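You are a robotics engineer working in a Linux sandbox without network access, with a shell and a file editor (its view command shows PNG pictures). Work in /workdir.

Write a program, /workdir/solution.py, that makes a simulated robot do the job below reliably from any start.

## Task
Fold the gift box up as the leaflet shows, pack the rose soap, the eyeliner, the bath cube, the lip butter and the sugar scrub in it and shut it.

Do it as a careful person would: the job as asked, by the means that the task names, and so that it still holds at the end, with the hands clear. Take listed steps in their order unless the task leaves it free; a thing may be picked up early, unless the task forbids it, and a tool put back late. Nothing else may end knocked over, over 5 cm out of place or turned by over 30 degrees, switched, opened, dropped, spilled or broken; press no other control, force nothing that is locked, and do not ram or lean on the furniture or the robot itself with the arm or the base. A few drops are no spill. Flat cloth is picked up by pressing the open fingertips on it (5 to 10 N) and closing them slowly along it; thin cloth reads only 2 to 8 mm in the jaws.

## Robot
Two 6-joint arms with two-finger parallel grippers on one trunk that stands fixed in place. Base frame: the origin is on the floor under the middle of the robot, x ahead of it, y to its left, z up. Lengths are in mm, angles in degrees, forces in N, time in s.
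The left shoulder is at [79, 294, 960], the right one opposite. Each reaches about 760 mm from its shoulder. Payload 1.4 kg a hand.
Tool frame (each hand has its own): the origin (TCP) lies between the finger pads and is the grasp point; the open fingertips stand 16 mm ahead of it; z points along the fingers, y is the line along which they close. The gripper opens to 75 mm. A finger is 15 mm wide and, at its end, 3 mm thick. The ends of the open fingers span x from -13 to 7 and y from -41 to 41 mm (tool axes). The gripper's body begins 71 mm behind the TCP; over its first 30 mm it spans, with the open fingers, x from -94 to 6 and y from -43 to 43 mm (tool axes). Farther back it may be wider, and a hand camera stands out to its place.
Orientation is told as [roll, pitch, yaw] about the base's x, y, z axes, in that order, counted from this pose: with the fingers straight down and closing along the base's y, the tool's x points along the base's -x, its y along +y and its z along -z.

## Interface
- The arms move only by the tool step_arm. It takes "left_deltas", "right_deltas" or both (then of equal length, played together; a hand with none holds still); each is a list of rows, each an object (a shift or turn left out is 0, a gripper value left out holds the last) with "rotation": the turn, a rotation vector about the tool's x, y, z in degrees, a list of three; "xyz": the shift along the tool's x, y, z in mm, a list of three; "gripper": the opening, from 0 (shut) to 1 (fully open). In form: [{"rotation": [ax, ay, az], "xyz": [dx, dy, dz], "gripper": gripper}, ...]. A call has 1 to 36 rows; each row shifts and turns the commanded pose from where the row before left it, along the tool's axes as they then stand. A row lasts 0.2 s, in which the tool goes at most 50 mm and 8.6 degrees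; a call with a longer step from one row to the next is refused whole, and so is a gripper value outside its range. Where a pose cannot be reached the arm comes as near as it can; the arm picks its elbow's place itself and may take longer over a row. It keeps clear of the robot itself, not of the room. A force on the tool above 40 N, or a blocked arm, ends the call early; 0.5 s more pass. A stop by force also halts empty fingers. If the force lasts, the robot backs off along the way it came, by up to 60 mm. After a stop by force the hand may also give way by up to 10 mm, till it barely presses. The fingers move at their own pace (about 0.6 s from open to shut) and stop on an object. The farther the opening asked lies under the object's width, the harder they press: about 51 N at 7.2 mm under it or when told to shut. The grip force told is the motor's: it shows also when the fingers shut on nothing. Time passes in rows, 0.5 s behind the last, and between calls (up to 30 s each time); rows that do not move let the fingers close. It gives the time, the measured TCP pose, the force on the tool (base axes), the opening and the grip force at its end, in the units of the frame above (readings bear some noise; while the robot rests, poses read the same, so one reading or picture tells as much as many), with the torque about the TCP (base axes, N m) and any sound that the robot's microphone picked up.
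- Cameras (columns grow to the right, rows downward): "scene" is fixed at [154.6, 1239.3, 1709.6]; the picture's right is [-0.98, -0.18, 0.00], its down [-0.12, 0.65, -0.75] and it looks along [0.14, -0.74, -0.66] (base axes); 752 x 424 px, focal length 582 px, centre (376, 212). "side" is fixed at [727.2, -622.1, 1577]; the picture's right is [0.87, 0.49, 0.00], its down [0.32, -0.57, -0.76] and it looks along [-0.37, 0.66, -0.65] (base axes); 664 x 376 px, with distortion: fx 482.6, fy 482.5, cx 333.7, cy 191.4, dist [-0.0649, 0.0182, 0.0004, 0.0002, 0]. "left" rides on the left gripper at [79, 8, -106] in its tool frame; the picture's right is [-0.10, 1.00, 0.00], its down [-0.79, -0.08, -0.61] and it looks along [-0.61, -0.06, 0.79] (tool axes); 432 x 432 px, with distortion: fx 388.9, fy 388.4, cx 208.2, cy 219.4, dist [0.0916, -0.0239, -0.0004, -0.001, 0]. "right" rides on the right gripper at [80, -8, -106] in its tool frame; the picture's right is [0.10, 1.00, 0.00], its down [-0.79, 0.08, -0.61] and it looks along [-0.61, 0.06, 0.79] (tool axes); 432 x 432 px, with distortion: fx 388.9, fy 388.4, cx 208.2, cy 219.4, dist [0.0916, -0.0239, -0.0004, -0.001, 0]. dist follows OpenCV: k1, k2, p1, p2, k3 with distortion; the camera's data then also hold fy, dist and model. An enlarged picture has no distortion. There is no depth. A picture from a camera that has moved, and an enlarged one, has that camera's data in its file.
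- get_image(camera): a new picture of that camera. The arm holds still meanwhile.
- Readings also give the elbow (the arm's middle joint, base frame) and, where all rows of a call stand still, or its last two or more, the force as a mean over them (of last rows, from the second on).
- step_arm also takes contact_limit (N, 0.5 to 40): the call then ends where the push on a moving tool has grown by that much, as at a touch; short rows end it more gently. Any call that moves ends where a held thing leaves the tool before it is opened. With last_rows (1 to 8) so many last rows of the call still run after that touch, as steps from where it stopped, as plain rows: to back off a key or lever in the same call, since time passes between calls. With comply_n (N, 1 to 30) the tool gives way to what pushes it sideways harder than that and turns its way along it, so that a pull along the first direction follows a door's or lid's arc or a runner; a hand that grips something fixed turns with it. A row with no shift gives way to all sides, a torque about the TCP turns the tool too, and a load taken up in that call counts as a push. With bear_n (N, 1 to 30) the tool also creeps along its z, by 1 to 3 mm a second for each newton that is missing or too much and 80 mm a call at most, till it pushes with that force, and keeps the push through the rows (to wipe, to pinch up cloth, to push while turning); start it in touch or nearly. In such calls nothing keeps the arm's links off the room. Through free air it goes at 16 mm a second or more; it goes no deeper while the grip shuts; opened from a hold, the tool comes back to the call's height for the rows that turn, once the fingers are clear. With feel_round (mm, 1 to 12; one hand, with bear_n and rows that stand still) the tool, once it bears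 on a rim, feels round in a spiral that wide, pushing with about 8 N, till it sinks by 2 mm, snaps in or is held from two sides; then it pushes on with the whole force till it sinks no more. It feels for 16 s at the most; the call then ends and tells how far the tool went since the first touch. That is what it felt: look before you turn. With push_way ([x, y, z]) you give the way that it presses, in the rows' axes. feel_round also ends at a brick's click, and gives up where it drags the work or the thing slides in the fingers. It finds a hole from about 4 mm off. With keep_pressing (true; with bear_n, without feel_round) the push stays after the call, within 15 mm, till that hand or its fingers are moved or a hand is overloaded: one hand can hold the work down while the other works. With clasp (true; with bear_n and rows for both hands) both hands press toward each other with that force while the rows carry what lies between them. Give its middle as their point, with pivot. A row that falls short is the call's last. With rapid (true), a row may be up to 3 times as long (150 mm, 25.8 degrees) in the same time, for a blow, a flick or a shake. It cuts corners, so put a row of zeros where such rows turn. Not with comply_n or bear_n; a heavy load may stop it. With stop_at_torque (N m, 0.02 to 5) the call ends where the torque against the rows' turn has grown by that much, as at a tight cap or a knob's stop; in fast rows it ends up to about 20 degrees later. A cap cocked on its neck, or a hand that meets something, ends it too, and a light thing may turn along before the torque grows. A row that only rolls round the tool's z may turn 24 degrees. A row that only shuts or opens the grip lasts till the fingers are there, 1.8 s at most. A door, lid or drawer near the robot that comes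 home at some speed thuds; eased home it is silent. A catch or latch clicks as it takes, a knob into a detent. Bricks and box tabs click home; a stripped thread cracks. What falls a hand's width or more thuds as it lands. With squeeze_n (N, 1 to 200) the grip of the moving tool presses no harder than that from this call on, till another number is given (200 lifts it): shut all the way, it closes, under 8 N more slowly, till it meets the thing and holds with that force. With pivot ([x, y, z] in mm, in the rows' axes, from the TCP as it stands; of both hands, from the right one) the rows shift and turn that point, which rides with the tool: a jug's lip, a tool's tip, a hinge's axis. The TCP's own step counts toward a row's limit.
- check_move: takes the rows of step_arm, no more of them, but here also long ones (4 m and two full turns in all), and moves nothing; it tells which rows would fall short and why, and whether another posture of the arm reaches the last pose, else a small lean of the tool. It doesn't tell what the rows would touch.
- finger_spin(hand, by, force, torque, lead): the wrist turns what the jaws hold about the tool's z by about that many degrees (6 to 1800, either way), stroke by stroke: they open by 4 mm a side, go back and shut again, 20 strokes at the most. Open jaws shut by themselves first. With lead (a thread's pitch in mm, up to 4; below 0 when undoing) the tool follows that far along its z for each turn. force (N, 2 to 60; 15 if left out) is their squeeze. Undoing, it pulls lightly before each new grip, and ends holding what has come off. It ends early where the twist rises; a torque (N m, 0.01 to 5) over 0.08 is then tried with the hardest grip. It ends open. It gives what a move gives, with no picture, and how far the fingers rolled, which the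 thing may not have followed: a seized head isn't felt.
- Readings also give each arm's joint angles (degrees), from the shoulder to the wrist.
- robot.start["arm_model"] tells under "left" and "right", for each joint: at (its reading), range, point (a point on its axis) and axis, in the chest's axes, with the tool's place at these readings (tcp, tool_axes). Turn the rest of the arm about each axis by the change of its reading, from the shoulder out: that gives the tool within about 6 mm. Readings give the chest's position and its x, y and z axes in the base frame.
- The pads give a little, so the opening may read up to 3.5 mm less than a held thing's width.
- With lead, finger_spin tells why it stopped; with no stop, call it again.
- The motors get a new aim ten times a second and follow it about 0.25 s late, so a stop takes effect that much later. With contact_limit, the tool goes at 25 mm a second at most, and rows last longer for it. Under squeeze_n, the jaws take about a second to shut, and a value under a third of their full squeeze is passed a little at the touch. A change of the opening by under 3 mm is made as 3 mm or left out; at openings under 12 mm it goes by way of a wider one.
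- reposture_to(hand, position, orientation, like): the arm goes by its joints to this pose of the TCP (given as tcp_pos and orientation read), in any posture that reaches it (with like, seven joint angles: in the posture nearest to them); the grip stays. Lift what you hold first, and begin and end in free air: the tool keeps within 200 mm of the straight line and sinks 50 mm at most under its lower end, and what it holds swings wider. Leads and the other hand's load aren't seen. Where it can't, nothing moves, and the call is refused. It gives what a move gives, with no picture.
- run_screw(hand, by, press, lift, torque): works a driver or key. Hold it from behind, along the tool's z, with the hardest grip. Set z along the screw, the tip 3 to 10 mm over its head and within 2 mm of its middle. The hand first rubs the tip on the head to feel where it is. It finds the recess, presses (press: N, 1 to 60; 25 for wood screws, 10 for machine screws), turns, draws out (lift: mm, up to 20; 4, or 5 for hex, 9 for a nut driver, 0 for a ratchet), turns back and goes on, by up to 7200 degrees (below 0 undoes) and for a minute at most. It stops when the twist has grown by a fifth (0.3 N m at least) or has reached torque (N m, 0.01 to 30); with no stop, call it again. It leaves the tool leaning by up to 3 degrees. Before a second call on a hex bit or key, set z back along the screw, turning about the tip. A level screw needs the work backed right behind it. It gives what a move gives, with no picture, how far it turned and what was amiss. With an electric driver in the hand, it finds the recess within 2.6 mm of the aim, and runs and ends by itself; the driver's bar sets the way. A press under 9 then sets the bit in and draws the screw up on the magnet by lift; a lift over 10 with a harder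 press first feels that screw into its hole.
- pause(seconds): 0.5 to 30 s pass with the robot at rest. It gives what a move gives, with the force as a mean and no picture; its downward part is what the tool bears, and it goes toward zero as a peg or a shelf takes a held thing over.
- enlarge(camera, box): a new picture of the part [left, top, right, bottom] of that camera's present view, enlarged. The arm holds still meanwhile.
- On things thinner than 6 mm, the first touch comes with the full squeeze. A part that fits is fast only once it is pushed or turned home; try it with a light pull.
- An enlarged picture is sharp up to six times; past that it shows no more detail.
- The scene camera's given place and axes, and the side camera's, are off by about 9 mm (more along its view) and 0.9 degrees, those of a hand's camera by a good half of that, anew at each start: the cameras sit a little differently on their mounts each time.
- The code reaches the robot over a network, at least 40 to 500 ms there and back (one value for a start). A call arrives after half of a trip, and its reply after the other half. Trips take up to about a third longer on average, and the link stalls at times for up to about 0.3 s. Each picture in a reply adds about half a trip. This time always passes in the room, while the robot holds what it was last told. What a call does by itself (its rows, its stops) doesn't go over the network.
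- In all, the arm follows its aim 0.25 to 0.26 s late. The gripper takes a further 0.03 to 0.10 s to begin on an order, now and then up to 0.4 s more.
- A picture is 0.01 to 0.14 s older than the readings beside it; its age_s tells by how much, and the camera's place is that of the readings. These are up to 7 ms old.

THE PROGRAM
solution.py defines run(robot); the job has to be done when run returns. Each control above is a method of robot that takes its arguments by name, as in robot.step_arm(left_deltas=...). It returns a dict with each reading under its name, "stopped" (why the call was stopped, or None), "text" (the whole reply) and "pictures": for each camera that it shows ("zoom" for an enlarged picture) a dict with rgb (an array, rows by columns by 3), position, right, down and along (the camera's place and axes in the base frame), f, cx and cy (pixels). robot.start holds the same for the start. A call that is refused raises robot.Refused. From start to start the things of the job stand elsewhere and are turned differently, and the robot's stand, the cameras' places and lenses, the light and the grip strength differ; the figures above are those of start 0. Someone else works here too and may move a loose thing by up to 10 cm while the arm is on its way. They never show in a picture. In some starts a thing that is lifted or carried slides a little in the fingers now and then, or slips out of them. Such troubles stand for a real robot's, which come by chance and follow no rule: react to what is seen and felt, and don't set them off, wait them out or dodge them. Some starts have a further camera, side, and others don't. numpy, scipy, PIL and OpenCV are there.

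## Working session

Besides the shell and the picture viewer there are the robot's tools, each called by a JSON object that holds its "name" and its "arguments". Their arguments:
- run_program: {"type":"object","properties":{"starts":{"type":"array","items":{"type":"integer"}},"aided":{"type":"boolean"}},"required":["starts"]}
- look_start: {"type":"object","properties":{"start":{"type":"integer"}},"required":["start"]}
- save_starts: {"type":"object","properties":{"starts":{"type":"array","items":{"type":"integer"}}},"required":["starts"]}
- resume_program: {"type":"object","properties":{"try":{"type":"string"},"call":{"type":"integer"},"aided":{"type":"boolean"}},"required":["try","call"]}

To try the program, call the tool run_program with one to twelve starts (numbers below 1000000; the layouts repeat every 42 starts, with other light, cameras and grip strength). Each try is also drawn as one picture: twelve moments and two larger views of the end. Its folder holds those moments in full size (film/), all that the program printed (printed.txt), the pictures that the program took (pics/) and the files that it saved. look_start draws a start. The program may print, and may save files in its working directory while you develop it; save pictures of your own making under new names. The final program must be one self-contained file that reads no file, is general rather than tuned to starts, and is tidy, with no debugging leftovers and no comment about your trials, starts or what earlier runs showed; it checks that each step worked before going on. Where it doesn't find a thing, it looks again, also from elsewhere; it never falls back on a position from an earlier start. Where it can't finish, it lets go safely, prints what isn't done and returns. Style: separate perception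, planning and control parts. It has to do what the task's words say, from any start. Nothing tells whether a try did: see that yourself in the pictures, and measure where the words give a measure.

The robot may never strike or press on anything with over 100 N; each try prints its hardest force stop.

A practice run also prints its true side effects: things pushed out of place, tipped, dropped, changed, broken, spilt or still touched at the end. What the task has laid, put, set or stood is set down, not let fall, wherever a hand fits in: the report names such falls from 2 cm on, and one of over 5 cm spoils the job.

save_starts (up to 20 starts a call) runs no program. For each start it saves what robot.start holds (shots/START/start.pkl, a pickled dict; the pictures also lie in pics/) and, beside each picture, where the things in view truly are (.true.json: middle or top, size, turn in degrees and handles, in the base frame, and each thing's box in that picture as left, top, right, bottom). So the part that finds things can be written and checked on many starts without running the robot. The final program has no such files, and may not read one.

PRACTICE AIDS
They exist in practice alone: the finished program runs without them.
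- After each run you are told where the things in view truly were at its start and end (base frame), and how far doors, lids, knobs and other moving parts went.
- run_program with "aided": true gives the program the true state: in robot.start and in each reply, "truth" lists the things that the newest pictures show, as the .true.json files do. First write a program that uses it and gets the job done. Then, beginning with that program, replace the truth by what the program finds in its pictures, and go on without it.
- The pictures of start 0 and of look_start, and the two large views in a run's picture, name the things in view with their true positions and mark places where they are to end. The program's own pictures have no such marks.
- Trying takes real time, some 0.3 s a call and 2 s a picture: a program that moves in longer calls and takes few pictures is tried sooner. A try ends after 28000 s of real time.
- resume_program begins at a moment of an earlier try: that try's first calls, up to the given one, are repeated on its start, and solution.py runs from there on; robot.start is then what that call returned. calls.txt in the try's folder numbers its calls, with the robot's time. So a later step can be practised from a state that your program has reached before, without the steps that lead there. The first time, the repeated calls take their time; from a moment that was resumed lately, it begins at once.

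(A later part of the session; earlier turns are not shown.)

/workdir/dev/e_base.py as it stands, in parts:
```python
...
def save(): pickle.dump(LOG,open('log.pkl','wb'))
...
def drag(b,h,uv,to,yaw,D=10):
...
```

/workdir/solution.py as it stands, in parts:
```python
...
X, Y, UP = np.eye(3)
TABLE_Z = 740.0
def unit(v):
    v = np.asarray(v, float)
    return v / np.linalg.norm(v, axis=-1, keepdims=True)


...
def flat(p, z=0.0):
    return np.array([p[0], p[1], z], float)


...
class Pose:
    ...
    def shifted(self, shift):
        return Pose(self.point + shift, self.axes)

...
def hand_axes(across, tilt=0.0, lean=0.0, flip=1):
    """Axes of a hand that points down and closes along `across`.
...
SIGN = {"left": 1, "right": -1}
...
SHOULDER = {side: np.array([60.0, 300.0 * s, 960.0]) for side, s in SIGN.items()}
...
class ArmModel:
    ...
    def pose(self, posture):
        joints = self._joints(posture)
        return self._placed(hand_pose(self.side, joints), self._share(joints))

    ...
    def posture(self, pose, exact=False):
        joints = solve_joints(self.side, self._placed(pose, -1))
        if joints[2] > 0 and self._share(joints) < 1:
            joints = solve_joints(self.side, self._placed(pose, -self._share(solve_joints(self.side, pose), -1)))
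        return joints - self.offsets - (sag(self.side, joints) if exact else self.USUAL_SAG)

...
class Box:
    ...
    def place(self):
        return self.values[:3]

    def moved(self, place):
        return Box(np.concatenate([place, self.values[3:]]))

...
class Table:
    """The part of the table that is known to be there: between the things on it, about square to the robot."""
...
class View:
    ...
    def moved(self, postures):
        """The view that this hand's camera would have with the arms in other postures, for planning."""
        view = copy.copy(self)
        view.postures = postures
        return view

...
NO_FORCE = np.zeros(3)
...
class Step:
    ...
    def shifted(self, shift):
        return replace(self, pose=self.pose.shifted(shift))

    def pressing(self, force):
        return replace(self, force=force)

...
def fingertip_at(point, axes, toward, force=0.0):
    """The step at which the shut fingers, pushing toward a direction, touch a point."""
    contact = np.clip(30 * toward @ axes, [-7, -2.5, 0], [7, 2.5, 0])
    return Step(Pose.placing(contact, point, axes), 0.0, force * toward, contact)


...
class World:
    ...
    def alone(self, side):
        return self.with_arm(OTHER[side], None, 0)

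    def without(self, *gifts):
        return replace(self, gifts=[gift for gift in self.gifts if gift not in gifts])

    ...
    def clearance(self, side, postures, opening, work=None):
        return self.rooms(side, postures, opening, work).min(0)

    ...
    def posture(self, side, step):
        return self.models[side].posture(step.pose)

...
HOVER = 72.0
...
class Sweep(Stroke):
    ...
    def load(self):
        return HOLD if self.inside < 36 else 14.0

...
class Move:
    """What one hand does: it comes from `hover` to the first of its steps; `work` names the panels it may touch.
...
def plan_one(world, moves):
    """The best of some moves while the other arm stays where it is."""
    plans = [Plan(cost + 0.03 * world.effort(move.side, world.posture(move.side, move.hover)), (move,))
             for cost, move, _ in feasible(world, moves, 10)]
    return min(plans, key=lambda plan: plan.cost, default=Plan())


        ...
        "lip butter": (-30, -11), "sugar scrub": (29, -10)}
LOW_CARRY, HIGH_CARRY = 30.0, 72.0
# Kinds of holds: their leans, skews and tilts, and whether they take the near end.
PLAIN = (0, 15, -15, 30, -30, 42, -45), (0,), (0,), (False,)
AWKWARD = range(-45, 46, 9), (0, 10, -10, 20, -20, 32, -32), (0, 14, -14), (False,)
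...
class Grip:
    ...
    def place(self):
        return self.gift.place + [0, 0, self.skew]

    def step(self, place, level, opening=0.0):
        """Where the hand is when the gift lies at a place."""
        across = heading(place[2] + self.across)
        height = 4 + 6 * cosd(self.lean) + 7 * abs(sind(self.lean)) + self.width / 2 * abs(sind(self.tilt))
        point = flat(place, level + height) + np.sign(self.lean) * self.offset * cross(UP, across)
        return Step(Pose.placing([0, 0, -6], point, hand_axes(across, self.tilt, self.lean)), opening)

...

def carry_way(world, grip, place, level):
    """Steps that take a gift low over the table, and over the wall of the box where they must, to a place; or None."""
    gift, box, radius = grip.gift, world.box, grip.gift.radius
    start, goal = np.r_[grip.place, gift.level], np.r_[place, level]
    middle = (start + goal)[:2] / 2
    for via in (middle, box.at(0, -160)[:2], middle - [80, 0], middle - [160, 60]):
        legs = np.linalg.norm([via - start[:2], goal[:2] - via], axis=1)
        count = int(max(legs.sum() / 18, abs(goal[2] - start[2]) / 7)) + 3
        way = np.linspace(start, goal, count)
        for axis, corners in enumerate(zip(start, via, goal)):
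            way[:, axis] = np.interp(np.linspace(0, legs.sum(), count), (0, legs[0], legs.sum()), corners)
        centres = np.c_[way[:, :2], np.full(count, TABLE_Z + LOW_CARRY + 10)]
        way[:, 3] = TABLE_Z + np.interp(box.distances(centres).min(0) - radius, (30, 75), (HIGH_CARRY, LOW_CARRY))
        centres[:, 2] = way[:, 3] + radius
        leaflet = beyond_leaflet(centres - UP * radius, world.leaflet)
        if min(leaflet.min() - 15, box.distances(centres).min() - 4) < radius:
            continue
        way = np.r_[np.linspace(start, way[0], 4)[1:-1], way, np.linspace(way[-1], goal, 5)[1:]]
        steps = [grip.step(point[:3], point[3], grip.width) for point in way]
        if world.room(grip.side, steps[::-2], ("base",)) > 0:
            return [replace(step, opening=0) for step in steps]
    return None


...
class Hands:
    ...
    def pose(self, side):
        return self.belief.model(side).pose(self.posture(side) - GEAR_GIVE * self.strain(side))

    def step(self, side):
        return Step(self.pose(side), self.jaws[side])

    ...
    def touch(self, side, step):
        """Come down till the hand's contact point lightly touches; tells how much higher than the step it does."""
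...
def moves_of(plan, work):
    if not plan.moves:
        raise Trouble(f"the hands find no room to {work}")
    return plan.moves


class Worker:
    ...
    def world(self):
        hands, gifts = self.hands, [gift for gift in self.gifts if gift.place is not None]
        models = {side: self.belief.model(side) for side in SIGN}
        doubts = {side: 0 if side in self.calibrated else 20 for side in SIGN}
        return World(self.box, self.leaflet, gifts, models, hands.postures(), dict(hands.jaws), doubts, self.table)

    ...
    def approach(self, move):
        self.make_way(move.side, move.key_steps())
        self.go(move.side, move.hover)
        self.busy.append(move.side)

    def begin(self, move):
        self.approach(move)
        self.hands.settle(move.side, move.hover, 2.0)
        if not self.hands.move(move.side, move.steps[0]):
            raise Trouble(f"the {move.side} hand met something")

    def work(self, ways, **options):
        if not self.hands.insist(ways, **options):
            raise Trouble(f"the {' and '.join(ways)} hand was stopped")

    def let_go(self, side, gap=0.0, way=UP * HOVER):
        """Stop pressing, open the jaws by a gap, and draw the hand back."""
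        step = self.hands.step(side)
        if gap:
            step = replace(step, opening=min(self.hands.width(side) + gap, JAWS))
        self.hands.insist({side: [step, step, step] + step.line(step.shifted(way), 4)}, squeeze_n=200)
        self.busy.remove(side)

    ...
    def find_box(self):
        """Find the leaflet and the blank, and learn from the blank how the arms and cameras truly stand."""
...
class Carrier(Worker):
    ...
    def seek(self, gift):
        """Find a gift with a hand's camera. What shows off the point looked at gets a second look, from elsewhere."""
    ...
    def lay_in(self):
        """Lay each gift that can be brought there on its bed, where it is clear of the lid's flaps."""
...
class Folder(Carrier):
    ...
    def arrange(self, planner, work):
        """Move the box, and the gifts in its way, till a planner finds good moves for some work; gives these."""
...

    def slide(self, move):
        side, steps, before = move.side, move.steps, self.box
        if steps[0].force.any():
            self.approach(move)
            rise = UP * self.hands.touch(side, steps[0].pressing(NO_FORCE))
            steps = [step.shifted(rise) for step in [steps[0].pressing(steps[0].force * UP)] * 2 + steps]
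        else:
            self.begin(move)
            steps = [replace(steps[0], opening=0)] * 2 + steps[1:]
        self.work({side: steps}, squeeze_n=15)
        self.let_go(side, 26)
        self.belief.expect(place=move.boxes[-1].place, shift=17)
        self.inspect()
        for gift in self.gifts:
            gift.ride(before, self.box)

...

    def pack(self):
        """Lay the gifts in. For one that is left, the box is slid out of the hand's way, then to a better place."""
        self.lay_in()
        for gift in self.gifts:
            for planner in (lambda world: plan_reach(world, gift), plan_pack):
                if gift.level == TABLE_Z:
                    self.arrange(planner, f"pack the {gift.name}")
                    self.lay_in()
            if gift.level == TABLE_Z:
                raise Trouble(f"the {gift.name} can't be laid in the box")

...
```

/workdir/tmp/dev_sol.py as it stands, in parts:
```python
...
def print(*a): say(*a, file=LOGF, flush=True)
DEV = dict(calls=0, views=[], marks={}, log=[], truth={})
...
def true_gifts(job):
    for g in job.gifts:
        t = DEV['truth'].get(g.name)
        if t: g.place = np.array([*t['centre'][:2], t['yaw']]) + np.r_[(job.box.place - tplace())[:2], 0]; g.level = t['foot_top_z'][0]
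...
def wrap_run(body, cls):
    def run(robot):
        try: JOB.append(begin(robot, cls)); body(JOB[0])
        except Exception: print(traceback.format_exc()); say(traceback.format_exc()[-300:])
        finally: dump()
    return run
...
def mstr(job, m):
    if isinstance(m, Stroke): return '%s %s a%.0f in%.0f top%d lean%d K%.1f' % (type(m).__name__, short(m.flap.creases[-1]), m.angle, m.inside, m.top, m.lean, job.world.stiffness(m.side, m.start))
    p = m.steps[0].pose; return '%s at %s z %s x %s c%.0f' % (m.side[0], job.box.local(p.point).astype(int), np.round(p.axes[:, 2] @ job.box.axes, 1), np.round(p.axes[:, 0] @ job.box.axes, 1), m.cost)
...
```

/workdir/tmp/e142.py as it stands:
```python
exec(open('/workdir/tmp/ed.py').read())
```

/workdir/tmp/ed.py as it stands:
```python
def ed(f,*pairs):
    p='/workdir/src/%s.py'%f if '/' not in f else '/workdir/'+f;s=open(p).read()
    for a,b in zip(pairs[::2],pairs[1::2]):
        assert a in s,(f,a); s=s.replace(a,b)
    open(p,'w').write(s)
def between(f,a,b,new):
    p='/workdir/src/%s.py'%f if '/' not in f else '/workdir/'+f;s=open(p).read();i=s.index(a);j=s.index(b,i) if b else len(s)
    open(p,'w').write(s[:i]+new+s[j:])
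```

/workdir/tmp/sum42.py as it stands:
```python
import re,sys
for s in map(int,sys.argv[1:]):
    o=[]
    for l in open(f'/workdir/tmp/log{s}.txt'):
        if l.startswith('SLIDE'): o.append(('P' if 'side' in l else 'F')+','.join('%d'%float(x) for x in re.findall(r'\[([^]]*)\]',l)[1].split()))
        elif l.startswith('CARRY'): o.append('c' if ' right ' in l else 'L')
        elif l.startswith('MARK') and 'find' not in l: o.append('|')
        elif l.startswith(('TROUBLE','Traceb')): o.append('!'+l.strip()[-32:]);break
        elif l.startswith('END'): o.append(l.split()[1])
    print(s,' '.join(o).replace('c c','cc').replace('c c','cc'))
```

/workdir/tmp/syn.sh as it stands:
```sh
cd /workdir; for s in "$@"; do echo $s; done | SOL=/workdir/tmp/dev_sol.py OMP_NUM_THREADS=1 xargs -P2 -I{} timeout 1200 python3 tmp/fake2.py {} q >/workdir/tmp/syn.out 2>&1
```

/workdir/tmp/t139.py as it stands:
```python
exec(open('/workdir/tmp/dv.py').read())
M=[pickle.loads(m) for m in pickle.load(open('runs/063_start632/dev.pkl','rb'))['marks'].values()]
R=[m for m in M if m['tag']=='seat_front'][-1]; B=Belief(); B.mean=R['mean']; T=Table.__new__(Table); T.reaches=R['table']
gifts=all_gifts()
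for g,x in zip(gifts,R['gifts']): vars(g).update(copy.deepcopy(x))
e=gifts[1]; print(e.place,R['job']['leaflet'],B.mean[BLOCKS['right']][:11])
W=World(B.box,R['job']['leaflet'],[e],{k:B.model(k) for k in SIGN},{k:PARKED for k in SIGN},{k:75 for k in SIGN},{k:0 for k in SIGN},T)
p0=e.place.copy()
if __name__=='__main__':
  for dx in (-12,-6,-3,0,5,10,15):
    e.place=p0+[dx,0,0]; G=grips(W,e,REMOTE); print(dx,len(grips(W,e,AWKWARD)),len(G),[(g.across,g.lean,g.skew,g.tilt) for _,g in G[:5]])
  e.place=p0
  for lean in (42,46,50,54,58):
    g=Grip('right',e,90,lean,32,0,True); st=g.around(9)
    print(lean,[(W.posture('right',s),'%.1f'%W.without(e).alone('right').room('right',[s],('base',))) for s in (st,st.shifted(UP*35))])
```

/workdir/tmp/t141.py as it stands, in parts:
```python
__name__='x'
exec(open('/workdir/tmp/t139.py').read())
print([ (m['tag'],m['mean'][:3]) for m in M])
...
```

```bash
cd /workdir; pkill -f syn.sh; pkill xargs; pkill -f fake2.py; cp solution.py tmp/solution_run071.py; rm -rf tmp/src_run071; cp -r src tmp/src_run071
ls -ld --time-style=+%H:%M runs/071_*/printed.txt runs/069_*/printed.txt | awk '{print $6,$7}' | cut -c1-24 | tr '\n' ' '; echo
python3 tmp/sum42.py $(ls tmp/log20??.txt | sed 's/[^0-9]//g') > tmp/syn.sum; wc -l < tmp/syn.sum; grep -v " t[0-9]*$" tmp/syn.sum
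python3 - <<'E'
exec(open('/workdir/tmp/ed.py').read())
ed('j_lid','''LOW_CARRY, HIGH_CARRY = 30.0, 72.0
''','''LOW_CARRY, HIGH_CARRY = 30.0, 72.0
GOOD_REACH = 630.0  # up to this far from a shoulder there is a choice of holds
''','''def carry_way(world, grip, place, level):''','''def far_out(gift):
    return min(np.linalg.norm((gift.middle - shoulder)[:2]) for shoulder in SHOULDER.values()) > GOOD_REACH


def plan_rake(world, gift):
    """The best way to draw a gift nearer with the shut fingertips on its top; a hand on its side reaches farthest."""
    top, moves = gift.top(gift.place), []
    for side, share, slant, flip, length in itertools.product(SIGN, (0, 0.3, 0.6), (44, 51, 57, 62), (1, -1), (110, 60)):
        inward = unit(flat(SHOULDER[side] - gift.middle))
        spot = top[-1] + share * (top[np.argmax(top @ inward)] - top[-1])
        first = fingertip_at(spot, hand_axes(-inward, slant, 0, flip), -UP)
        steps = [first.shifted(inward * gone).pressing(5 * (0.4 * inward - UP)) for gone in range(0, length, 8)]
        moves.append(Move(side, first.shifted(UP * HOVER), steps, (), 30 * share + 0.3 * slant + 1000 / length))
    return min((plan_one(world.without(gift).alone(side), [move for move in moves if move.side == side])
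                for side in SIGN), key=lambda plan: plan.cost)


def carry_way(world, grip, place, level):''')
ed('m_job','''        side, steps, before = move.side, move.steps, self.box
        if steps[0].force.any():
            self.approach(move)
            rise = UP * self.hands.touch(side, steps[0].pressing(NO_FORCE))
            steps = [step.shifted(rise) for step in [steps[0].pressing(steps[0].force * UP)] * 2 + steps]
        else:
            self.begin(move)
            steps = [replace(steps[0], opening=0)] * 2 + steps[1:]
        self.work({side: steps}, squeeze_n=15)
''','''        side, steps, before = move.side, move.steps, self.box
        if steps[0].force.any():
            self.drag(move)
        else:
            self.begin(move)
            self.work({side: [replace(steps[0], opening=0)] * 2 + steps[1:]}, squeeze_n=15)
''','''    def slide(self, move):''','''    def drag(self, move):
        """Bear on something with the fingertips, and draw it along."""
        side, first = move.side, move.steps[0]
        self.approach(move)
        rise = UP * self.hands.touch(side, first.pressing(NO_FORCE))
        steps = [first.pressing(first.force * UP)] * 2 + move.steps
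        self.work({side: [step.shifted(rise) for step in steps]}, squeeze_n=15)

    def slide(self, move):''','''    def pack(self):
        """Lay the gifts in. For one that is left, the box is slid out of the hand's way, then to a better place."""
        self.lay_in()
        for gift in self.gifts:
''','''    def rake(self, gift):
        move, = self.arrange(lambda world: plan_rake(world, gift), f"draw the {gift.name} nearer")
        if far_out(gift):
            self.drag(move)
            self.let_go(move.side)
            gift.place = gift.place + move.steps[-1].pose.point - move.steps[0].pose.point
            self.seek(gift)

    def pack(self):
        """Lay the gifts in.

        One that is left is drawn nearer if it lies far out. Where that isn't enough, the box is slid out of the
        hand's way, and then to a better place.
        """
        self.lay_in()
        for gift in self.gifts:
            for _ in range(3):
                if gift.level == TABLE_Z and far_out(gift):
                    self.rake(gift)
                    self.lay_in()
''')
E
python3 tmp/wrapl.py
cat > dev2/x15.py <<'E'
def body(job):
    job.find_box()
    T = DEV['truth']; far = lambda g: -np.hypot(T[g.name]['centre'][0] - 60, abs(T[g.name]['centre'][1]) - 300) if g.name in T else 0
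    true_gifts(job); job.table = Table(job.box, job.leaflet, [g for g in job.gifts if g.place is not None]); job.gifts = [g for g in job.gifts if g.place is not None]
    for g in job.gifts: g.level = TABLE_Z
    g = min(job.gifts, key=far); job.seek(g)
    move, = moves_of(plan_rake(job.world, g), 'rake'); t = dict(T[g.name])
    say(g.name, mstr(job, move), len(move.steps), t['centre'], t['yaw'])
    job.arrange = lambda *a: (move,); globals()['far_out'] = lambda g: True
    job.rake(g); t = T[g.name]; say('->', t['centre'], t['yaw'], t['tilt'], g.place)
run = wrap_run(body, Folder)
E
python3 dev2/mk.py x15.py
cat > tmp/t144.py <<'E'
__name__='x'
exec(open('/workdir/tmp/t139.py').read())
for box in ((424,6,10),(435,90,0)):
  for g,p in ((gifts[1],(765,-79,166)),(gifts[2],(727,-61,-146)),(gifts[2],(760,-70,0)),(gifts[2],(780,-70,0)),(gifts[1],(795,-70,166)),(gifts[1],(699,-93,166))):
    g.place=np.array(p,float); w=replace(W,gifts=[g],box=W.box.moved(np.array(box,float))); t=time.time(); P=plan_rake(w,g)
    print(box,g.name,p,'%.0f %.2fs'%(P.cost,time.time()-t),[(m.side,len(m.steps),m.steps[0].pose.axes[2,2].round(2),w.posture(m.side,m.steps[0]), w.clearance(m.side,w.posture(m.side,m.hover),75)) for m in P.moves])
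E
python3 tmp/t144.py
python3 - <<'E'
import glob,json,numpy as np
from PIL import Image,ImageDraw
M=Image.new('RGB',(8*200,4*200))
for r,(s,p) in enumerate(((750,(700,-80,750)),(758,(720,-90,750)))):
    F=sorted(glob.glob(f'/workdir/runs/071_start{s}/pics/*_right.png'),key=lambda f:int(f.split('/')[-1].split('_')[0])); K=[]
    for f in F:
        try: j=json.load(open(f[:-3]+'json'))
        except Exception: continue
        j=j.get('camera',j) if isinstance(j.get('camera'),dict) else j
        d=np.subtract(p,j['position'])
        if d@j['along']/np.linalg.norm(d)>.93 and np.linalg.norm(d)<330: K.append(f)
    print(s,[f.split('/')[-1][:-10] for f in K])
    K=[f for f in K if int(f.split('/')[-1][:-10])<80][-1:]+[f for f in K if int(f.split('/')[-1][:-10])>550][:15]
    for k,f in enumerate(K):
        i=Image.open(f).convert('RGB').resize((200,200)); ImageDraw.Draw(i).text((2,2),f.split('/')[-1],fill=(255,255,0)); M.paste(i,(k%8*200,(2*r+k//8)*200))
M.save('/workdir/tmp/far.png')
E
```

```text
00:39 runs/069_start724/ 00:29 runs/069_start725/ 00:23 runs/069_start726/ 00:37 runs/069_start727/ 00:35 runs/069_start728/ 00:34 runs/069_start729/ 00:28 runs/069_start730/ 00:14 runs/069_start731/ 00:36 runs/069_start732/ 00:25 runs/069_start733/ 00:23 runs/069_start734/ 00:21 runs/069_start735/ 02:32 runs/071_start736/ 02:57 runs/071_start737/ 02:54 runs/071_start738/ 02:58 runs/071_start739/ 02:57 runs/071_start740/ 02:44 runs/071_start741/ 02:58 runs/071_start747/ 03:23 runs/071_start750/ 03:03 runs/071_start753/ 02:58 runs/071_start757/ 03:06 runs/071_start758/ 03:01 runs/071_start764/ 
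47
2036 P435,180,0 | cc P415,90,-10 | | |
2037 | P395,315,0 cc P335,135,-10
2045 P495,225,20 | c P475,225,10 c P495,135,0 | | P495,90,10 |
2046 | P395,135,-10 | P395,135,0
[701.2 -96.  -15.5] [734.4 193.8  15. ] [-3.7 -4.5  2.1 -0.1 -0.8  0.  -0.2 -0.  -1.9  0.7  0.6]
(424, 6, 10) eyeliner (765, -79, 166) 35 0.09s [('right', 14, np.float64(-0.47), array([ 22.1,  89.3,  34.8,  -4.2,  93.3, -88.1]), array([27.8]))]
(424, 6, 10) bath cube (727, -61, -146) 27 0.14s [('right', 14, np.float64(-0.63), array([15.6, 80.6, 43. ,  7.3, 86. , 87.1]), array([32.]))]
(424, 6, 10) bath cube (760, -70, 0) 34 0.08s [('right', 14, np.float64(-0.54), array([14.2, 91.3, 25.7,  7.9, 85.9, 87.5]), array([13.]))]
(424, 6, 10) bath cube (780, -70, 0) 52 0.04s [('right', 14, np.float64(-0.47), array([ 21.8,  90.7,  31.4,  -2.2,  92.8, -88.3]), array([27.4]))]
(424, 6, 10) eyeliner (795, -70, 166) inf 0.02s []
(424, 6, 10) eyeliner (699, -93, 166) 25 0.19s [('right', 14, np.float64(-0.72), array([13.7, 72.4, 55.1, 10.5, 86.2, 86.6]), array([32.]))]
(435, 90, 0) eyeliner (765, -79, 166) 30 0.07s [('right', 14, np.float64(-0.47), array([13.4, 89.1, 35.4, -4.6, 85.7, 87.8]), array([27.8]))]
(435, 90, 0) bath cube (727, -61, -146) 27 0.12s [('right', 14, np.float64(-0.63), array([15.6, 80.6, 43. ,  7.3, 86. , 87.1]), array([32.]))]
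(435, 90, 0) bath cube (760, -70, 0) 30 0.07s [('right', 14, np.float64(-0.47), array([14.2, 87.7, 37.9, -5.6, 85.7, 87.8]), array([27.8]))]
(435, 90, 0) bath cube (780, -70, 0) 48 0.04s [('right', 14, np.float64(-0.47), array([13.2, 91. , 31. , -2. , 85.3, 87.5]), array([26.8]))]
(435, 90, 0) eyeliner (795, -70, 166) inf 0.02s []
(435, 90, 0) eyeliner (699, -93, 166) 25 0.15s [('right', 14, np.float64(-0.72), array([13.7, 72.4, 55.1, 10.5, 86.2, 86.6]), array([32.]))]
750 ['069', '890', '899', '901', '914', '924', '934', '944']
758 ['092', '138', '846', '859', '861', '869', '878', '889']
```

View /workdir/tmp/far.png

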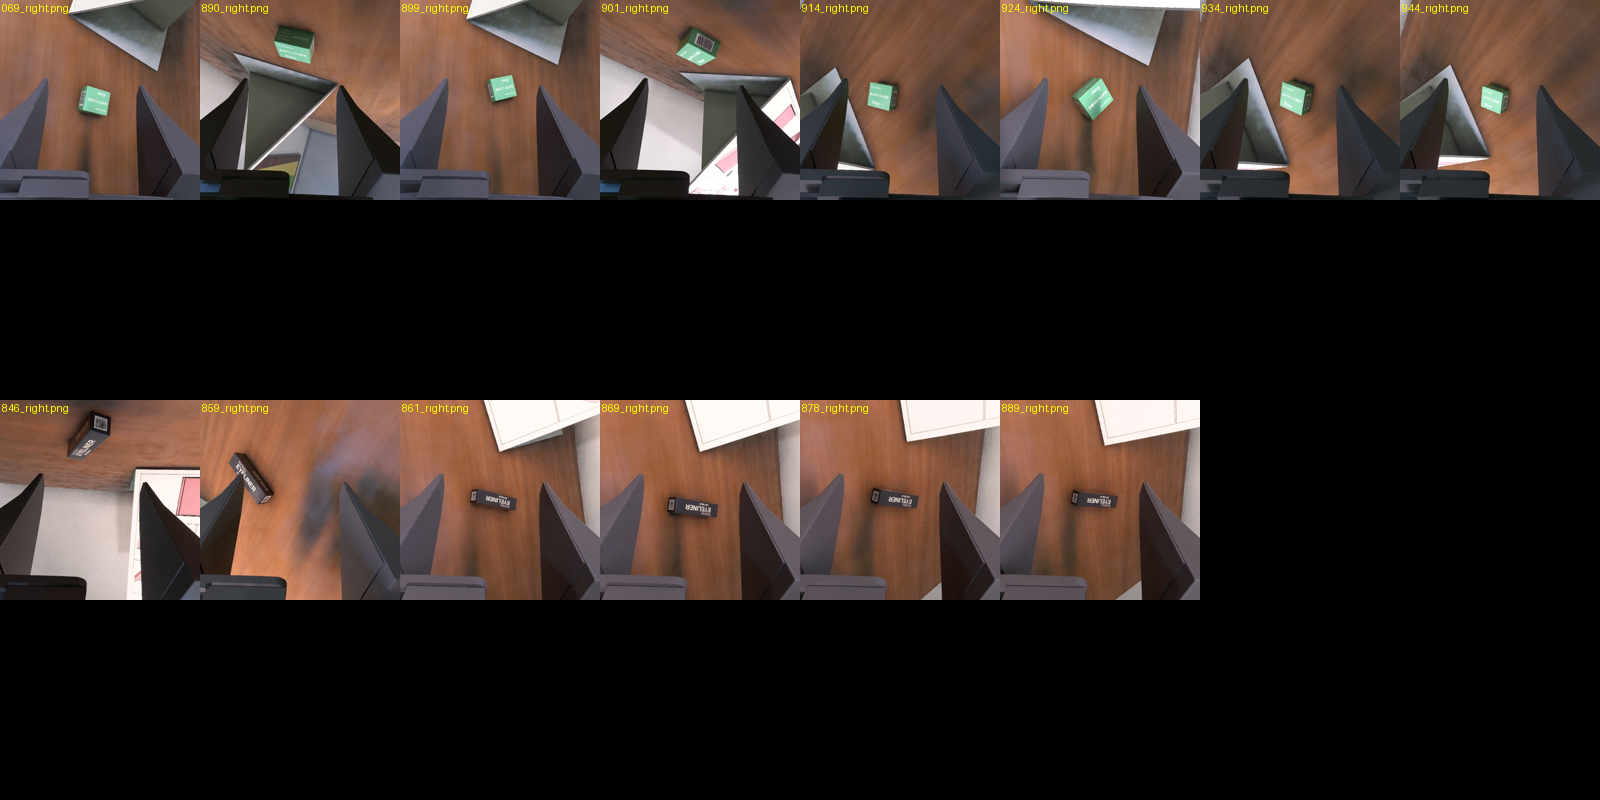

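{"name": "run_program", "arguments": {"starts": [506,540,529,505,537], "aided": true}}

```text
start 506: the program ran to its end; ended at 99 s after 50 calls; force stops 0; side effects: none; picture: runs/072_start506/film.png
truly, at the start (base frame, mm): gift box middle [458.0, 144.0, 741.0], turned -8.0 degrees; rose soap middle [572.0, -213.0, 750.0], turned -23.0 degrees; gift box inside top [458.0, 146.0, 743.0], turned -8.0 degrees; eyeliner middle [699.0, -93.0, 749.0], turned 166.0 degrees; bath cube middle [420.0, -161.0, 750.0], turned 0.0 degrees; lip butter middle [419.0, -230.0, 749.0], turned 19.0 degrees; sugar scrub middle [600.0, -114.0, 750.0], turned -34.0 degrees; gift box left front ear middle [334.0, 48.0, 741.0], turned to -0.0 degrees (shut 90.0, open 0.0); gift box left side middle [351.0, 160.0, 741.0], turned to -0.0 degrees (shut 90.0, open 0.0); gift box front wall middle [441.0, 32.0, 741.0], turned to -0.0 degrees (shut 90.0, open 0.0); gift box wall top middle [437.0, 2.0, 741.0], turned to -0.0 degrees (shut 90.0, open 0.0); gift box inner wall middle [432.0, -27.0, 741.0], turned to -0.0 degrees (shut 90.0, open 0.0); gift box left back ear middle [367.0, 271.0, 741.0], turned to 0.0 degrees (shut 90.0, open 0.0); gift box back wall middle [474.0, 256.0, 741.0], turned to -0.0 degrees (shut 90.0, open 0.0); gift box right front ear middle [548.0, 17.0, 741.0], turned to -0.0 degrees (shut 90.0, open 0.0); gift box right side middle [565.0, 128.0, 741.0], turned to -0.0 degrees (shut 90.0, open 0.0)
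truly, at the end (base frame, mm): gift box middle [458.0, 144.0, 741.0], turned -8.0 degrees; rose soap middle [572.0, -213.0, 750.0], turned -23.0 degrees; gift box inside top [458.0, 146.0, 743.0], turned -8.0 degrees; eyeliner middle [651.0, -107.0, 749.0], turned 165.0 degrees; bath cube middle [420.0, -161.0, 750.0], turned 0.0 degrees; lip butter middle [419.0, -230.0, 749.0], turned 19.0 degrees; sugar scrub middle [594.0, -117.0, 750.0], turned -34.0 degrees; gift box right front ear middle [548.0, 17.0, 741.0], turned to -0.0 degrees (shut 90.0, open 0.0); gift box inner wall middle [432.0, -27.0, 741.0], turned to -0.0 degrees (shut 90.0, open 0.0); gift box wall top middle [437.0, 2.0, 741.0], turned to -0.0 degrees (shut 90.0, open 0.0); gift box front wall middle [441.0, 32.0, 741.0], turned to -0.0 degrees (shut 90.0, open 0.0); gift box right side middle [565.0, 128.0, 741.0], turned to -0.0 degrees (shut 90.0, open 0.0); gift box left front ear middle [334.0, 48.0, 741.0], turned to -0.0 degrees (shut 90.0, open 0.0); gift box left lid wing middle [394.0, 381.0, 741.0], turned to 0.0 degrees (shut 90.0, open 0.0); gift box right back ear middle [581.0, 239.0, 741.0], turned to 0.0 degrees (shut 90.0, open 0.0); gift box left side middle [351.0, 160.0, 741.0], turned to -0.0 degrees (shut 90.0, open 0.0)
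truly, parts that move: gift box left front ear turns from 90 (shut) to 0 (open) degrees: -0 at the start, -0 to -0 on the way, -0 at the end; gift box left side turns from 90 (shut) to 0 (open) degrees: -0 at the start, -0 to -0 on the way, -0 at the end; gift box front wall turns from 90 (shut) to 0 (open) degrees: -0 at the start, -0 to -0 on the way, -0 at the end; gift box wall top turns from 90 (shut) to 0 (open) degrees: -0 at the start, -0 to -0 on the way, -0 at the end; gift box inner wall turns from 90 (shut) to 0 (open) degrees: -0 at the start, -0 to -0 on the way, -0 at the end; gift box left back ear turns from 90 (shut) to 0 (open) degrees: 0 at the start, 0 to 0 on the way, 0 at the end; gift box back wall turns from 90 (shut) to 0 (open) degrees: -0 at the start, -0 to -0 on the way, -0 at the end; gift box right front ear turns from 90 (shut) to 0 (open) degrees: -0 at the start, -0 to -0 on the way, -0 at the end
eyeliner r at [ 276 -198   19] z [ 0.6  0.3 -0.7] x [-0.4  0.9  0. ] c30 8 [699.0, -93.0, 749.0] 166.0
-> [651.0, -107.0, 749.0] 165.0 0 [ 656.1 -115.8  165.9]

start 540: the program ran to its end; ended at 90 s after 53 calls; force stops 0; side effects: none; picture: runs/072_start540/film.png
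truly, at the start (base frame, mm): gift box middle [465.0, 211.0, 741.0], turned 2.0 degrees; rose soap middle [330.0, -155.0, 750.0], turned -106.0 degrees; gift box inside top [465.0, 212.0, 743.0], turned 2.0 degrees; eyeliner middle [584.0, -244.0, 749.0], turned 118.0 degrees; bath cube middle [696.0, -87.0, 750.0], turned 168.0 degrees; lip butter middle [433.0, -186.0, 749.0], turned -159.0 degrees; sugar scrub middle [541.0, -57.0, 750.0], turned -84.0 degrees; gift box left front ear middle [361.0, 95.0, 741.0], turned to -0.0 degrees (shut 90.0, open 0.0); gift box left side middle [357.0, 207.0, 741.0], turned to -0.0 degrees (shut 90.0, open 0.0); gift box front wall middle [469.0, 97.0, 741.0], turned to -0.0 degrees (shut 90.0, open 0.0); gift box wall top middle [470.0, 68.0, 741.0], turned to -0.0 degrees (shut 90.0, open 0.0); gift box inner wall middle [471.0, 38.0, 741.0], turned to -0.0 degrees (shut 90.0, open 0.0); gift box left back ear middle [353.0, 319.0, 741.0], turned to 0.0 degrees (shut 90.0, open 0.0); gift box back wall middle [461.0, 324.0, 741.0], turned to -0.0 degrees (shut 90.0, open 0.0); gift box right front ear middle [577.0, 102.0, 741.0], turned to -0.0 degrees (shut 90.0, open 0.0); gift box right side middle [573.0, 214.0, 741.0], turned to -0.0 degrees (shut 90.0, open 0.0)
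truly, at the end (base frame, mm): gift box middle [465.0, 211.0, 741.0], turned 2.0 degrees; rose soap middle [330.0, -155.0, 750.0], turned -106.0 degrees; gift box inside top [465.0, 212.0, 743.0], turned 2.0 degrees; eyeliner middle [584.0, -244.0, 749.0], turned 118.0 degrees; bath cube middle [599.0, -119.0, 750.0], turned 168.0 degrees; lip butter middle [433.0, -186.0, 749.0], turned -159.0 degrees; sugar scrub middle [541.0, -57.0, 750.0], turned -84.0 degrees; gift box inner wall middle [471.0, 38.0, 741.0], turned to -0.0 degrees (shut 90.0, open 0.0); gift box wall top middle [470.0, 68.0, 741.0], turned to -0.0 degrees (shut 90.0, open 0.0); gift box right front ear middle [577.0, 102.0, 741.0], turned to -0.0 degrees (shut 90.0, open 0.0); gift box front wall middle [469.0, 97.0, 741.0], turned to -0.0 degrees (shut 90.0, open 0.0); gift box left front ear middle [361.0, 95.0, 741.0], turned to -0.0 degrees (shut 90.0, open 0.0); gift box right side middle [573.0, 214.0, 741.0], turned to -0.0 degrees (shut 90.0, open 0.0); gift box left lid wing middle [359.0, 432.0, 741.0], turned to 0.0 degrees (shut 90.0, open 0.0); gift box left side middle [357.0, 207.0, 741.0], turned to -0.0 degrees (shut 90.0, open 0.0); gift box lid flap middle [454.0, 535.0, 741.0], turned to 0.0 degrees (shut 90.0, open 0.0)
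truly, parts that move: gift box left front ear turns from 90 (shut) to 0 (open) degrees: -0 at the start, -0 to -0 on the way, -0 at the end; gift box left side turns from 90 (shut) to 0 (open) degrees: -0 at the start, -0 to -0 on the way, -0 at the end; gift box front wall turns from 90 (shut) to 0 (open) degrees: -0 at the start, -0 to -0 on the way, -0 at the end; gift box wall top turns from 90 (shut) to 0 (open) degrees: -0 at the start, -0 to -0 on the way, -0 at the end; gift box inner wall turns from 90 (shut) to 0 (open) degrees: -0 at the start, -0 to -0 on the way, -0 at the end; gift box left back ear turns from 90 (shut) to 0 (open) degrees: 0 at the start, 0 to 0 on the way, 0 at the end; gift box back wall turns from 90 (shut) to 0 (open) degrees: -0 at the start, -0 to -0 on the way, -0 at the end; gift box right front ear turns from 90 (shut) to 0 (open) degrees: -0 at the start, -0 to -0 on the way, -0 at the end
bath cube r at [ 222 -304   21] z [ 0.7  0.2 -0.7] x [-0.3  1.   0. ] c22 14 [696.0, -87.0, 750.0] 168.0
-> [599.0, -119.0, 750.0] 168.0 0 [ 604.5 -116.9  167.5]

start 529: the program ran to its end; ended at 77 s after 47 calls; force stops 0; side effects: none; picture: runs/072_start529/film.png
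truly, at the start (base frame, mm): gift box middle [401.0, 240.0, 741.0], turned 8.0 degrees; rose soap middle [475.0, -130.0, 750.0], turned -96.0 degrees; gift box inside top [400.0, 241.0, 743.0], turned 8.0 degrees; eyeliner middle [336.0, -89.0, 749.0], turned -113.0 degrees; bath cube middle [533.0, 3.0, 750.0], turned 110.0 degrees; lip butter middle [653.0, -27.0, 749.0], turned 146.0 degrees; sugar scrub middle [591.0, -150.0, 750.0], turned 171.0 degrees; gift box left side middle [293.0, 225.0, 741.0], turned to -0.0 degrees (shut 90.0, open 0.0); gift box left front ear middle [309.0, 114.0, 741.0], turned to -0.0 degrees (shut 90.0, open 0.0); gift box front wall middle [416.0, 128.0, 741.0], turned to -0.0 degrees (shut 90.0, open 0.0); gift box wall top middle [420.0, 98.0, 741.0], turned to -0.0 degrees (shut 90.0, open 0.0); gift box inner wall middle [424.0, 69.0, 741.0], turned to -0.0 degrees (shut 90.0, open 0.0); gift box left back ear middle [278.0, 337.0, 741.0], turned to 0.0 degrees (shut 90.0, open 0.0); gift box back wall middle [385.0, 352.0, 741.0], turned to -0.0 degrees (shut 90.0, open 0.0); gift box right side middle [508.0, 255.0, 741.0], turned to -0.0 degrees (shut 90.0, open 0.0); gift box right front ear middle [523.0, 143.0, 741.0], turned to -0.0 degrees (shut 90.0, open 0.0)
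truly, at the end (base frame, mm): gift box middle [401.0, 240.0, 741.0], turned 8.0 degrees; rose soap middle [475.0, -130.0, 750.0], turned -96.0 degrees; gift box inside top [400.0, 241.0, 743.0], turned 8.0 degrees; eyeliner middle [336.0, -89.0, 749.0], turned -113.0 degrees; bath cube middle [533.0, 3.0, 750.0], turned 110.0 degrees; lip butter middle [557.0, -65.0, 750.0], turned 146.0 degrees; sugar scrub middle [591.0, -150.0, 750.0], turned 171.0 degrees; gift box inner wall middle [424.0, 69.0, 741.0], turned to -0.0 degrees (shut 90.0, open 0.0); gift box wall top middle [420.0, 98.0, 741.0], turned to -0.0 degrees (shut 90.0, open 0.0); gift box right front ear middle [523.0, 143.0, 741.0], turned to -0.0 degrees (shut 90.0, open 0.0); gift box front wall middle [416.0, 128.0, 741.0], turned to -0.0 degrees (shut 90.0, open 0.0); gift box left lid wing middle [273.0, 449.0, 741.0], turned to 0.0 degrees (shut 90.0, open 0.0); gift box left front ear middle [309.0, 114.0, 741.0], turned to -0.0 degrees (shut 90.0, open 0.0); gift box lid flap middle [357.0, 561.0, 741.0], turned to 0.0 degrees (shut 90.0, open 0.0); gift box lid middle [371.0, 459.0, 741.0], turned to 0.0 degrees (shut 90.0, open 0.0); gift box right side middle [508.0, 255.0, 741.0], turned to -0.0 degrees (shut 90.0, open 0.0)
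truly, parts that move: gift box left side turns from 90 (shut) to 0 (open) degrees: -0 at the start, -0 to -0 on the way, -0 at the end; gift box left front ear turns from 90 (shut) to 0 (open) degrees: -0 at the start, -0 to -0 on the way, -0 at the end; gift box front wall turns from 90 (shut) to 0 (open) degrees: -0 at the start, -0 to -0 on the way, -0 at the end; gift box wall top turns from 90 (shut) to 0 (open) degrees: -0 at the start, -0 to -0 on the way, -0 at the end; gift box inner wall turns from 90 (shut) to 0 (open) degrees: -0 at the start, -0 to -0 on the way, -0 at the end; gift box left back ear turns from 90 (shut) to 0 (open) degrees: 0 at the start, 0 to 0 on the way, 0 at the end; gift box back wall turns from 90 (shut) to 0 (open) degrees: -0 at the start, -0 to -0 on the way, -0 at the end; gift box right side turns from 90 (shut) to 0 (open) degrees: -0 at the start, -0 to -0 on the way, -0 at the end
lip butter r at [ 227 -308   20] z [ 0.7  0.2 -0.7] x [-0.3  1.  -0. ] c22 14 [653.0, -27.0, 749.0] 146.0
-> [557.0, -65.0, 750.0] 146.0 0 [547.4 -68.2 146. ]

start 505: the program ran to its end; ended at 104 s after 50 calls; force stops 0; side effects: none; picture: runs/072_start505/film.png
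truly, at the start (base frame, mm): gift box middle [514.0, 307.0, 741.0], turned -5.0 degrees; rose soap middle [423.0, 58.0, 750.0], turned 80.0 degrees; gift box inside top [514.0, 309.0, 743.0], turned -5.0 degrees; eyeliner middle [664.0, -37.0, 749.0], turned -127.0 degrees; bath cube middle [524.0, 4.0, 750.0], turned 167.0 degrees; lip butter middle [441.0, -175.0, 749.0], turned -13.0 degrees; sugar scrub middle [460.0, -98.0, 750.0], turned 48.0 degrees; gift box left front ear middle [396.0, 204.0, 741.0], turned to -0.0 degrees (shut 90.0, open 0.0); gift box left side middle [406.0, 316.0, 741.0], turned to -0.0 degrees (shut 90.0, open 0.0); gift box inner wall middle [499.0, 135.0, 741.0], turned to -0.0 degrees (shut 90.0, open 0.0); gift box wall top middle [501.0, 164.0, 741.0], turned to -0.0 degrees (shut 90.0, open 0.0); gift box front wall middle [504.0, 194.0, 741.0], turned to -0.0 degrees (shut 90.0, open 0.0); gift box left back ear middle [416.0, 428.0, 741.0], turned to 0.0 degrees (shut 90.0, open 0.0); gift box right front ear middle [612.0, 186.0, 741.0], turned to -0.0 degrees (shut 90.0, open 0.0); gift box back wall middle [523.0, 420.0, 741.0], turned to -0.0 degrees (shut 90.0, open 0.0); gift box right side middle [621.0, 298.0, 741.0], turned to -0.0 degrees (shut 90.0, open 0.0)
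truly, at the end (base frame, mm): gift box middle [514.0, 307.0, 741.0], turned -5.0 degrees; rose soap middle [423.0, 58.0, 750.0], turned 80.0 degrees; gift box inside top [514.0, 309.0, 743.0], turned -5.0 degrees; eyeliner middle [581.0, -74.0, 749.0], turned -129.0 degrees; bath cube middle [524.0, 4.0, 750.0], turned 167.0 degrees; lip butter middle [441.0, -175.0, 749.0], turned -13.0 degrees; sugar scrub middle [460.0, -98.0, 750.0], turned 48.0 degrees; gift box inner wall middle [499.0, 135.0, 741.0], turned to -0.0 degrees (shut 90.0, open 0.0); gift box wall top middle [501.0, 164.0, 741.0], turned to -0.0 degrees (shut 90.0, open 0.0); gift box right front ear middle [612.0, 186.0, 741.0], turned to -0.0 degrees (shut 90.0, open 0.0); gift box front wall middle [504.0, 194.0, 741.0], turned to -0.0 degrees (shut 90.0, open 0.0); gift box left front ear middle [396.0, 204.0, 741.0], turned to -0.0 degrees (shut 90.0, open 0.0); gift box left lid wing middle [436.0, 539.0, 741.0], turned to 0.0 degrees (shut 90.0, open 0.0); gift box left back ear middle [416.0, 428.0, 741.0], turned to 0.0 degrees (shut 90.0, open 0.0); gift box right side middle [621.0, 298.0, 741.0], turned to -0.0 degrees (shut 90.0, open 0.0); gift box left side middle [406.0, 316.0, 741.0], turned to -0.0 degrees (shut 90.0, open 0.0)
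truly, parts that move: gift box left front ear turns from 90 (shut) to 0 (open) degrees: -0 at the start, -0 to -0 on the way, -0 at the end; gift box left side turns from 90 (shut) to 0 (open) degrees: -0 at the start, -0 to -0 on the way, -0 at the end; gift box inner wall turns from 90 (shut) to 0 (open) degrees: -0 at the start, -0 to -0 on the way, -0 at the end; gift box wall top turns from 90 (shut) to 0 (open) degrees: -0 at the start, -0 to -0 on the way, -0 at the end; gift box front wall turns from 90 (shut) to 0 (open) degrees: -0 at the start, -0 to -0 on the way, -0 at the end; gift box left back ear turns from 90 (shut) to 0 (open) degrees: 0 at the start, 0 to 0 on the way, 0 at the end; gift box right front ear turns from 90 (shut) to 0 (open) degrees: -0 at the start, -0 to -0 on the way, -0 at the end; gift box back wall turns from 90 (shut) to 0 (open) degrees: -0 at the start, -0 to -0 on the way, -0 at the end
eyeliner r at [ 182 -332   19] z [ 0.6  0.3 -0.7] x [ 0.5 -0.9  0. ] c22 14 [664.0, -37.0, 749.0] -127.0
-> [581.0, -74.0, 749.0] -129.0 0 [ 577.8  -75.2 -127.4]

start 537: the program ran to its end; ended at 88 s after 49 calls; force stops 0; side effects: none; picture: runs/072_start537/film.png
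truly, at the start (base frame, mm): gift box middle [427.0, 309.0, 741.0], turned -5.0 degrees; rose soap middle [697.0, 54.0, 750.0], turned 131.0 degrees; gift box inside top [427.0, 311.0, 743.0], turned -5.0 degrees; eyeliner middle [639.0, -104.0, 749.0], turned -115.0 degrees; bath cube middle [442.0, 40.0, 750.0], turned 156.0 degrees; lip butter middle [360.0, -131.0, 749.0], turned -77.0 degrees; sugar scrub middle [590.0, 80.0, 750.0], turned 50.0 degrees; gift box left front ear middle [310.0, 206.0, 741.0], turned to -0.0 degrees (shut 90.0, open 0.0); gift box wall top middle [415.0, 167.0, 741.0], turned to -0.0 degrees (shut 90.0, open 0.0); gift box front wall middle [418.0, 196.0, 741.0], turned to -0.0 degrees (shut 90.0, open 0.0); gift box left side middle [319.0, 318.0, 741.0], turned to -0.0 degrees (shut 90.0, open 0.0); gift box inner wall middle [413.0, 137.0, 741.0], turned to -0.0 degrees (shut 90.0, open 0.0); gift box right front ear middle [526.0, 188.0, 741.0], turned to -0.0 degrees (shut 90.0, open 0.0); gift box left back ear middle [329.0, 430.0, 741.0], turned to 0.0 degrees (shut 90.0, open 0.0); gift box right side middle [535.0, 301.0, 741.0], turned to -0.0 degrees (shut 90.0, open 0.0); gift box back wall middle [437.0, 422.0, 741.0], turned to -0.0 degrees (shut 90.0, open 0.0)
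truly, at the end (base frame, mm): gift box middle [427.0, 309.0, 741.0], turned -5.0 degrees; rose soap middle [607.0, 3.0, 750.0], turned 131.0 degrees; gift box inside top [427.0, 311.0, 743.0], turned -5.0 degrees; eyeliner middle [639.0, -104.0, 749.0], turned -115.0 degrees; bath cube middle [442.0, 40.0, 750.0], turned 156.0 degrees; lip butter middle [360.0, -131.0, 749.0], turned -77.0 degrees; sugar scrub middle [590.0, 80.0, 750.0], turned 50.0 degrees; gift box right front ear middle [526.0, 188.0, 741.0], turned to -0.0 degrees (shut 90.0, open 0.0); gift box inner wall middle [413.0, 137.0, 741.0], turned to -0.0 degrees (shut 90.0, open 0.0); gift box wall top middle [415.0, 167.0, 741.0], turned to -0.0 degrees (shut 90.0, open 0.0); gift box front wall middle [418.0, 196.0, 741.0], turned to -0.0 degrees (shut 90.0, open 0.0); gift box left lid wing middle [348.0, 541.0, 741.0], turned to 0.0 degrees (shut 90.0, open 0.0); gift box right side middle [535.0, 301.0, 741.0], turned to -0.0 degrees (shut 90.0, open 0.0); gift box left back ear middle [329.0, 430.0, 741.0], turned to 0.0 degrees (shut 90.0, open 0.0); gift box left front ear middle [310.0, 206.0, 741.0], turned to -0.0 degrees (shut 90.0, open 0.0); gift box lid middle [445.0, 530.0, 741.0], turned to 0.0 degrees (shut 90.0, open 0.0)
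truly, parts that move: gift box left front ear turns from 90 (shut) to 0 (open) degrees: -0 at the start, -0 to -0 on the way, -0 at the end; gift box wall top turns from 90 (shut) to 0 (open) degrees: -0 at the start, -0 to -0 on the way, -0 at the end; gift box front wall turns from 90 (shut) to 0 (open) degrees: -0 at the start, -0 to -0 on the way, -0 at the end; gift box left side turns from 90 (shut) to 0 (open) degrees: -0 at the start, -0 to -0 on the way, -0 at the end; gift box inner wall turns from 90 (shut) to 0 (open) degrees: -0 at the start, -0 to -0 on the way, -0 at the end; gift box right front ear turns from 90 (shut) to 0 (open) degrees: -0 at the start, -0 to -0 on the way, -0 at the end; gift box left back ear turns from 90 (shut) to 0 (open) degrees: 0 at the start, 0 to 0 on the way, 0 at the end; gift box right side turns from 90 (shut) to 0 (open) degrees: -0 at the start, -0 to -0 on the way, -0 at the end
rose soap r at [ 290 -230   22] z [ 0.7  0.5 -0.5] x [-0.6  0.8 -0. ] c26 14 [697.0, 54.0, 750.0] 131.0
-> [607.0, 3.0, 750.0] 131.0 0 [609.8   1.2 131.5]
```

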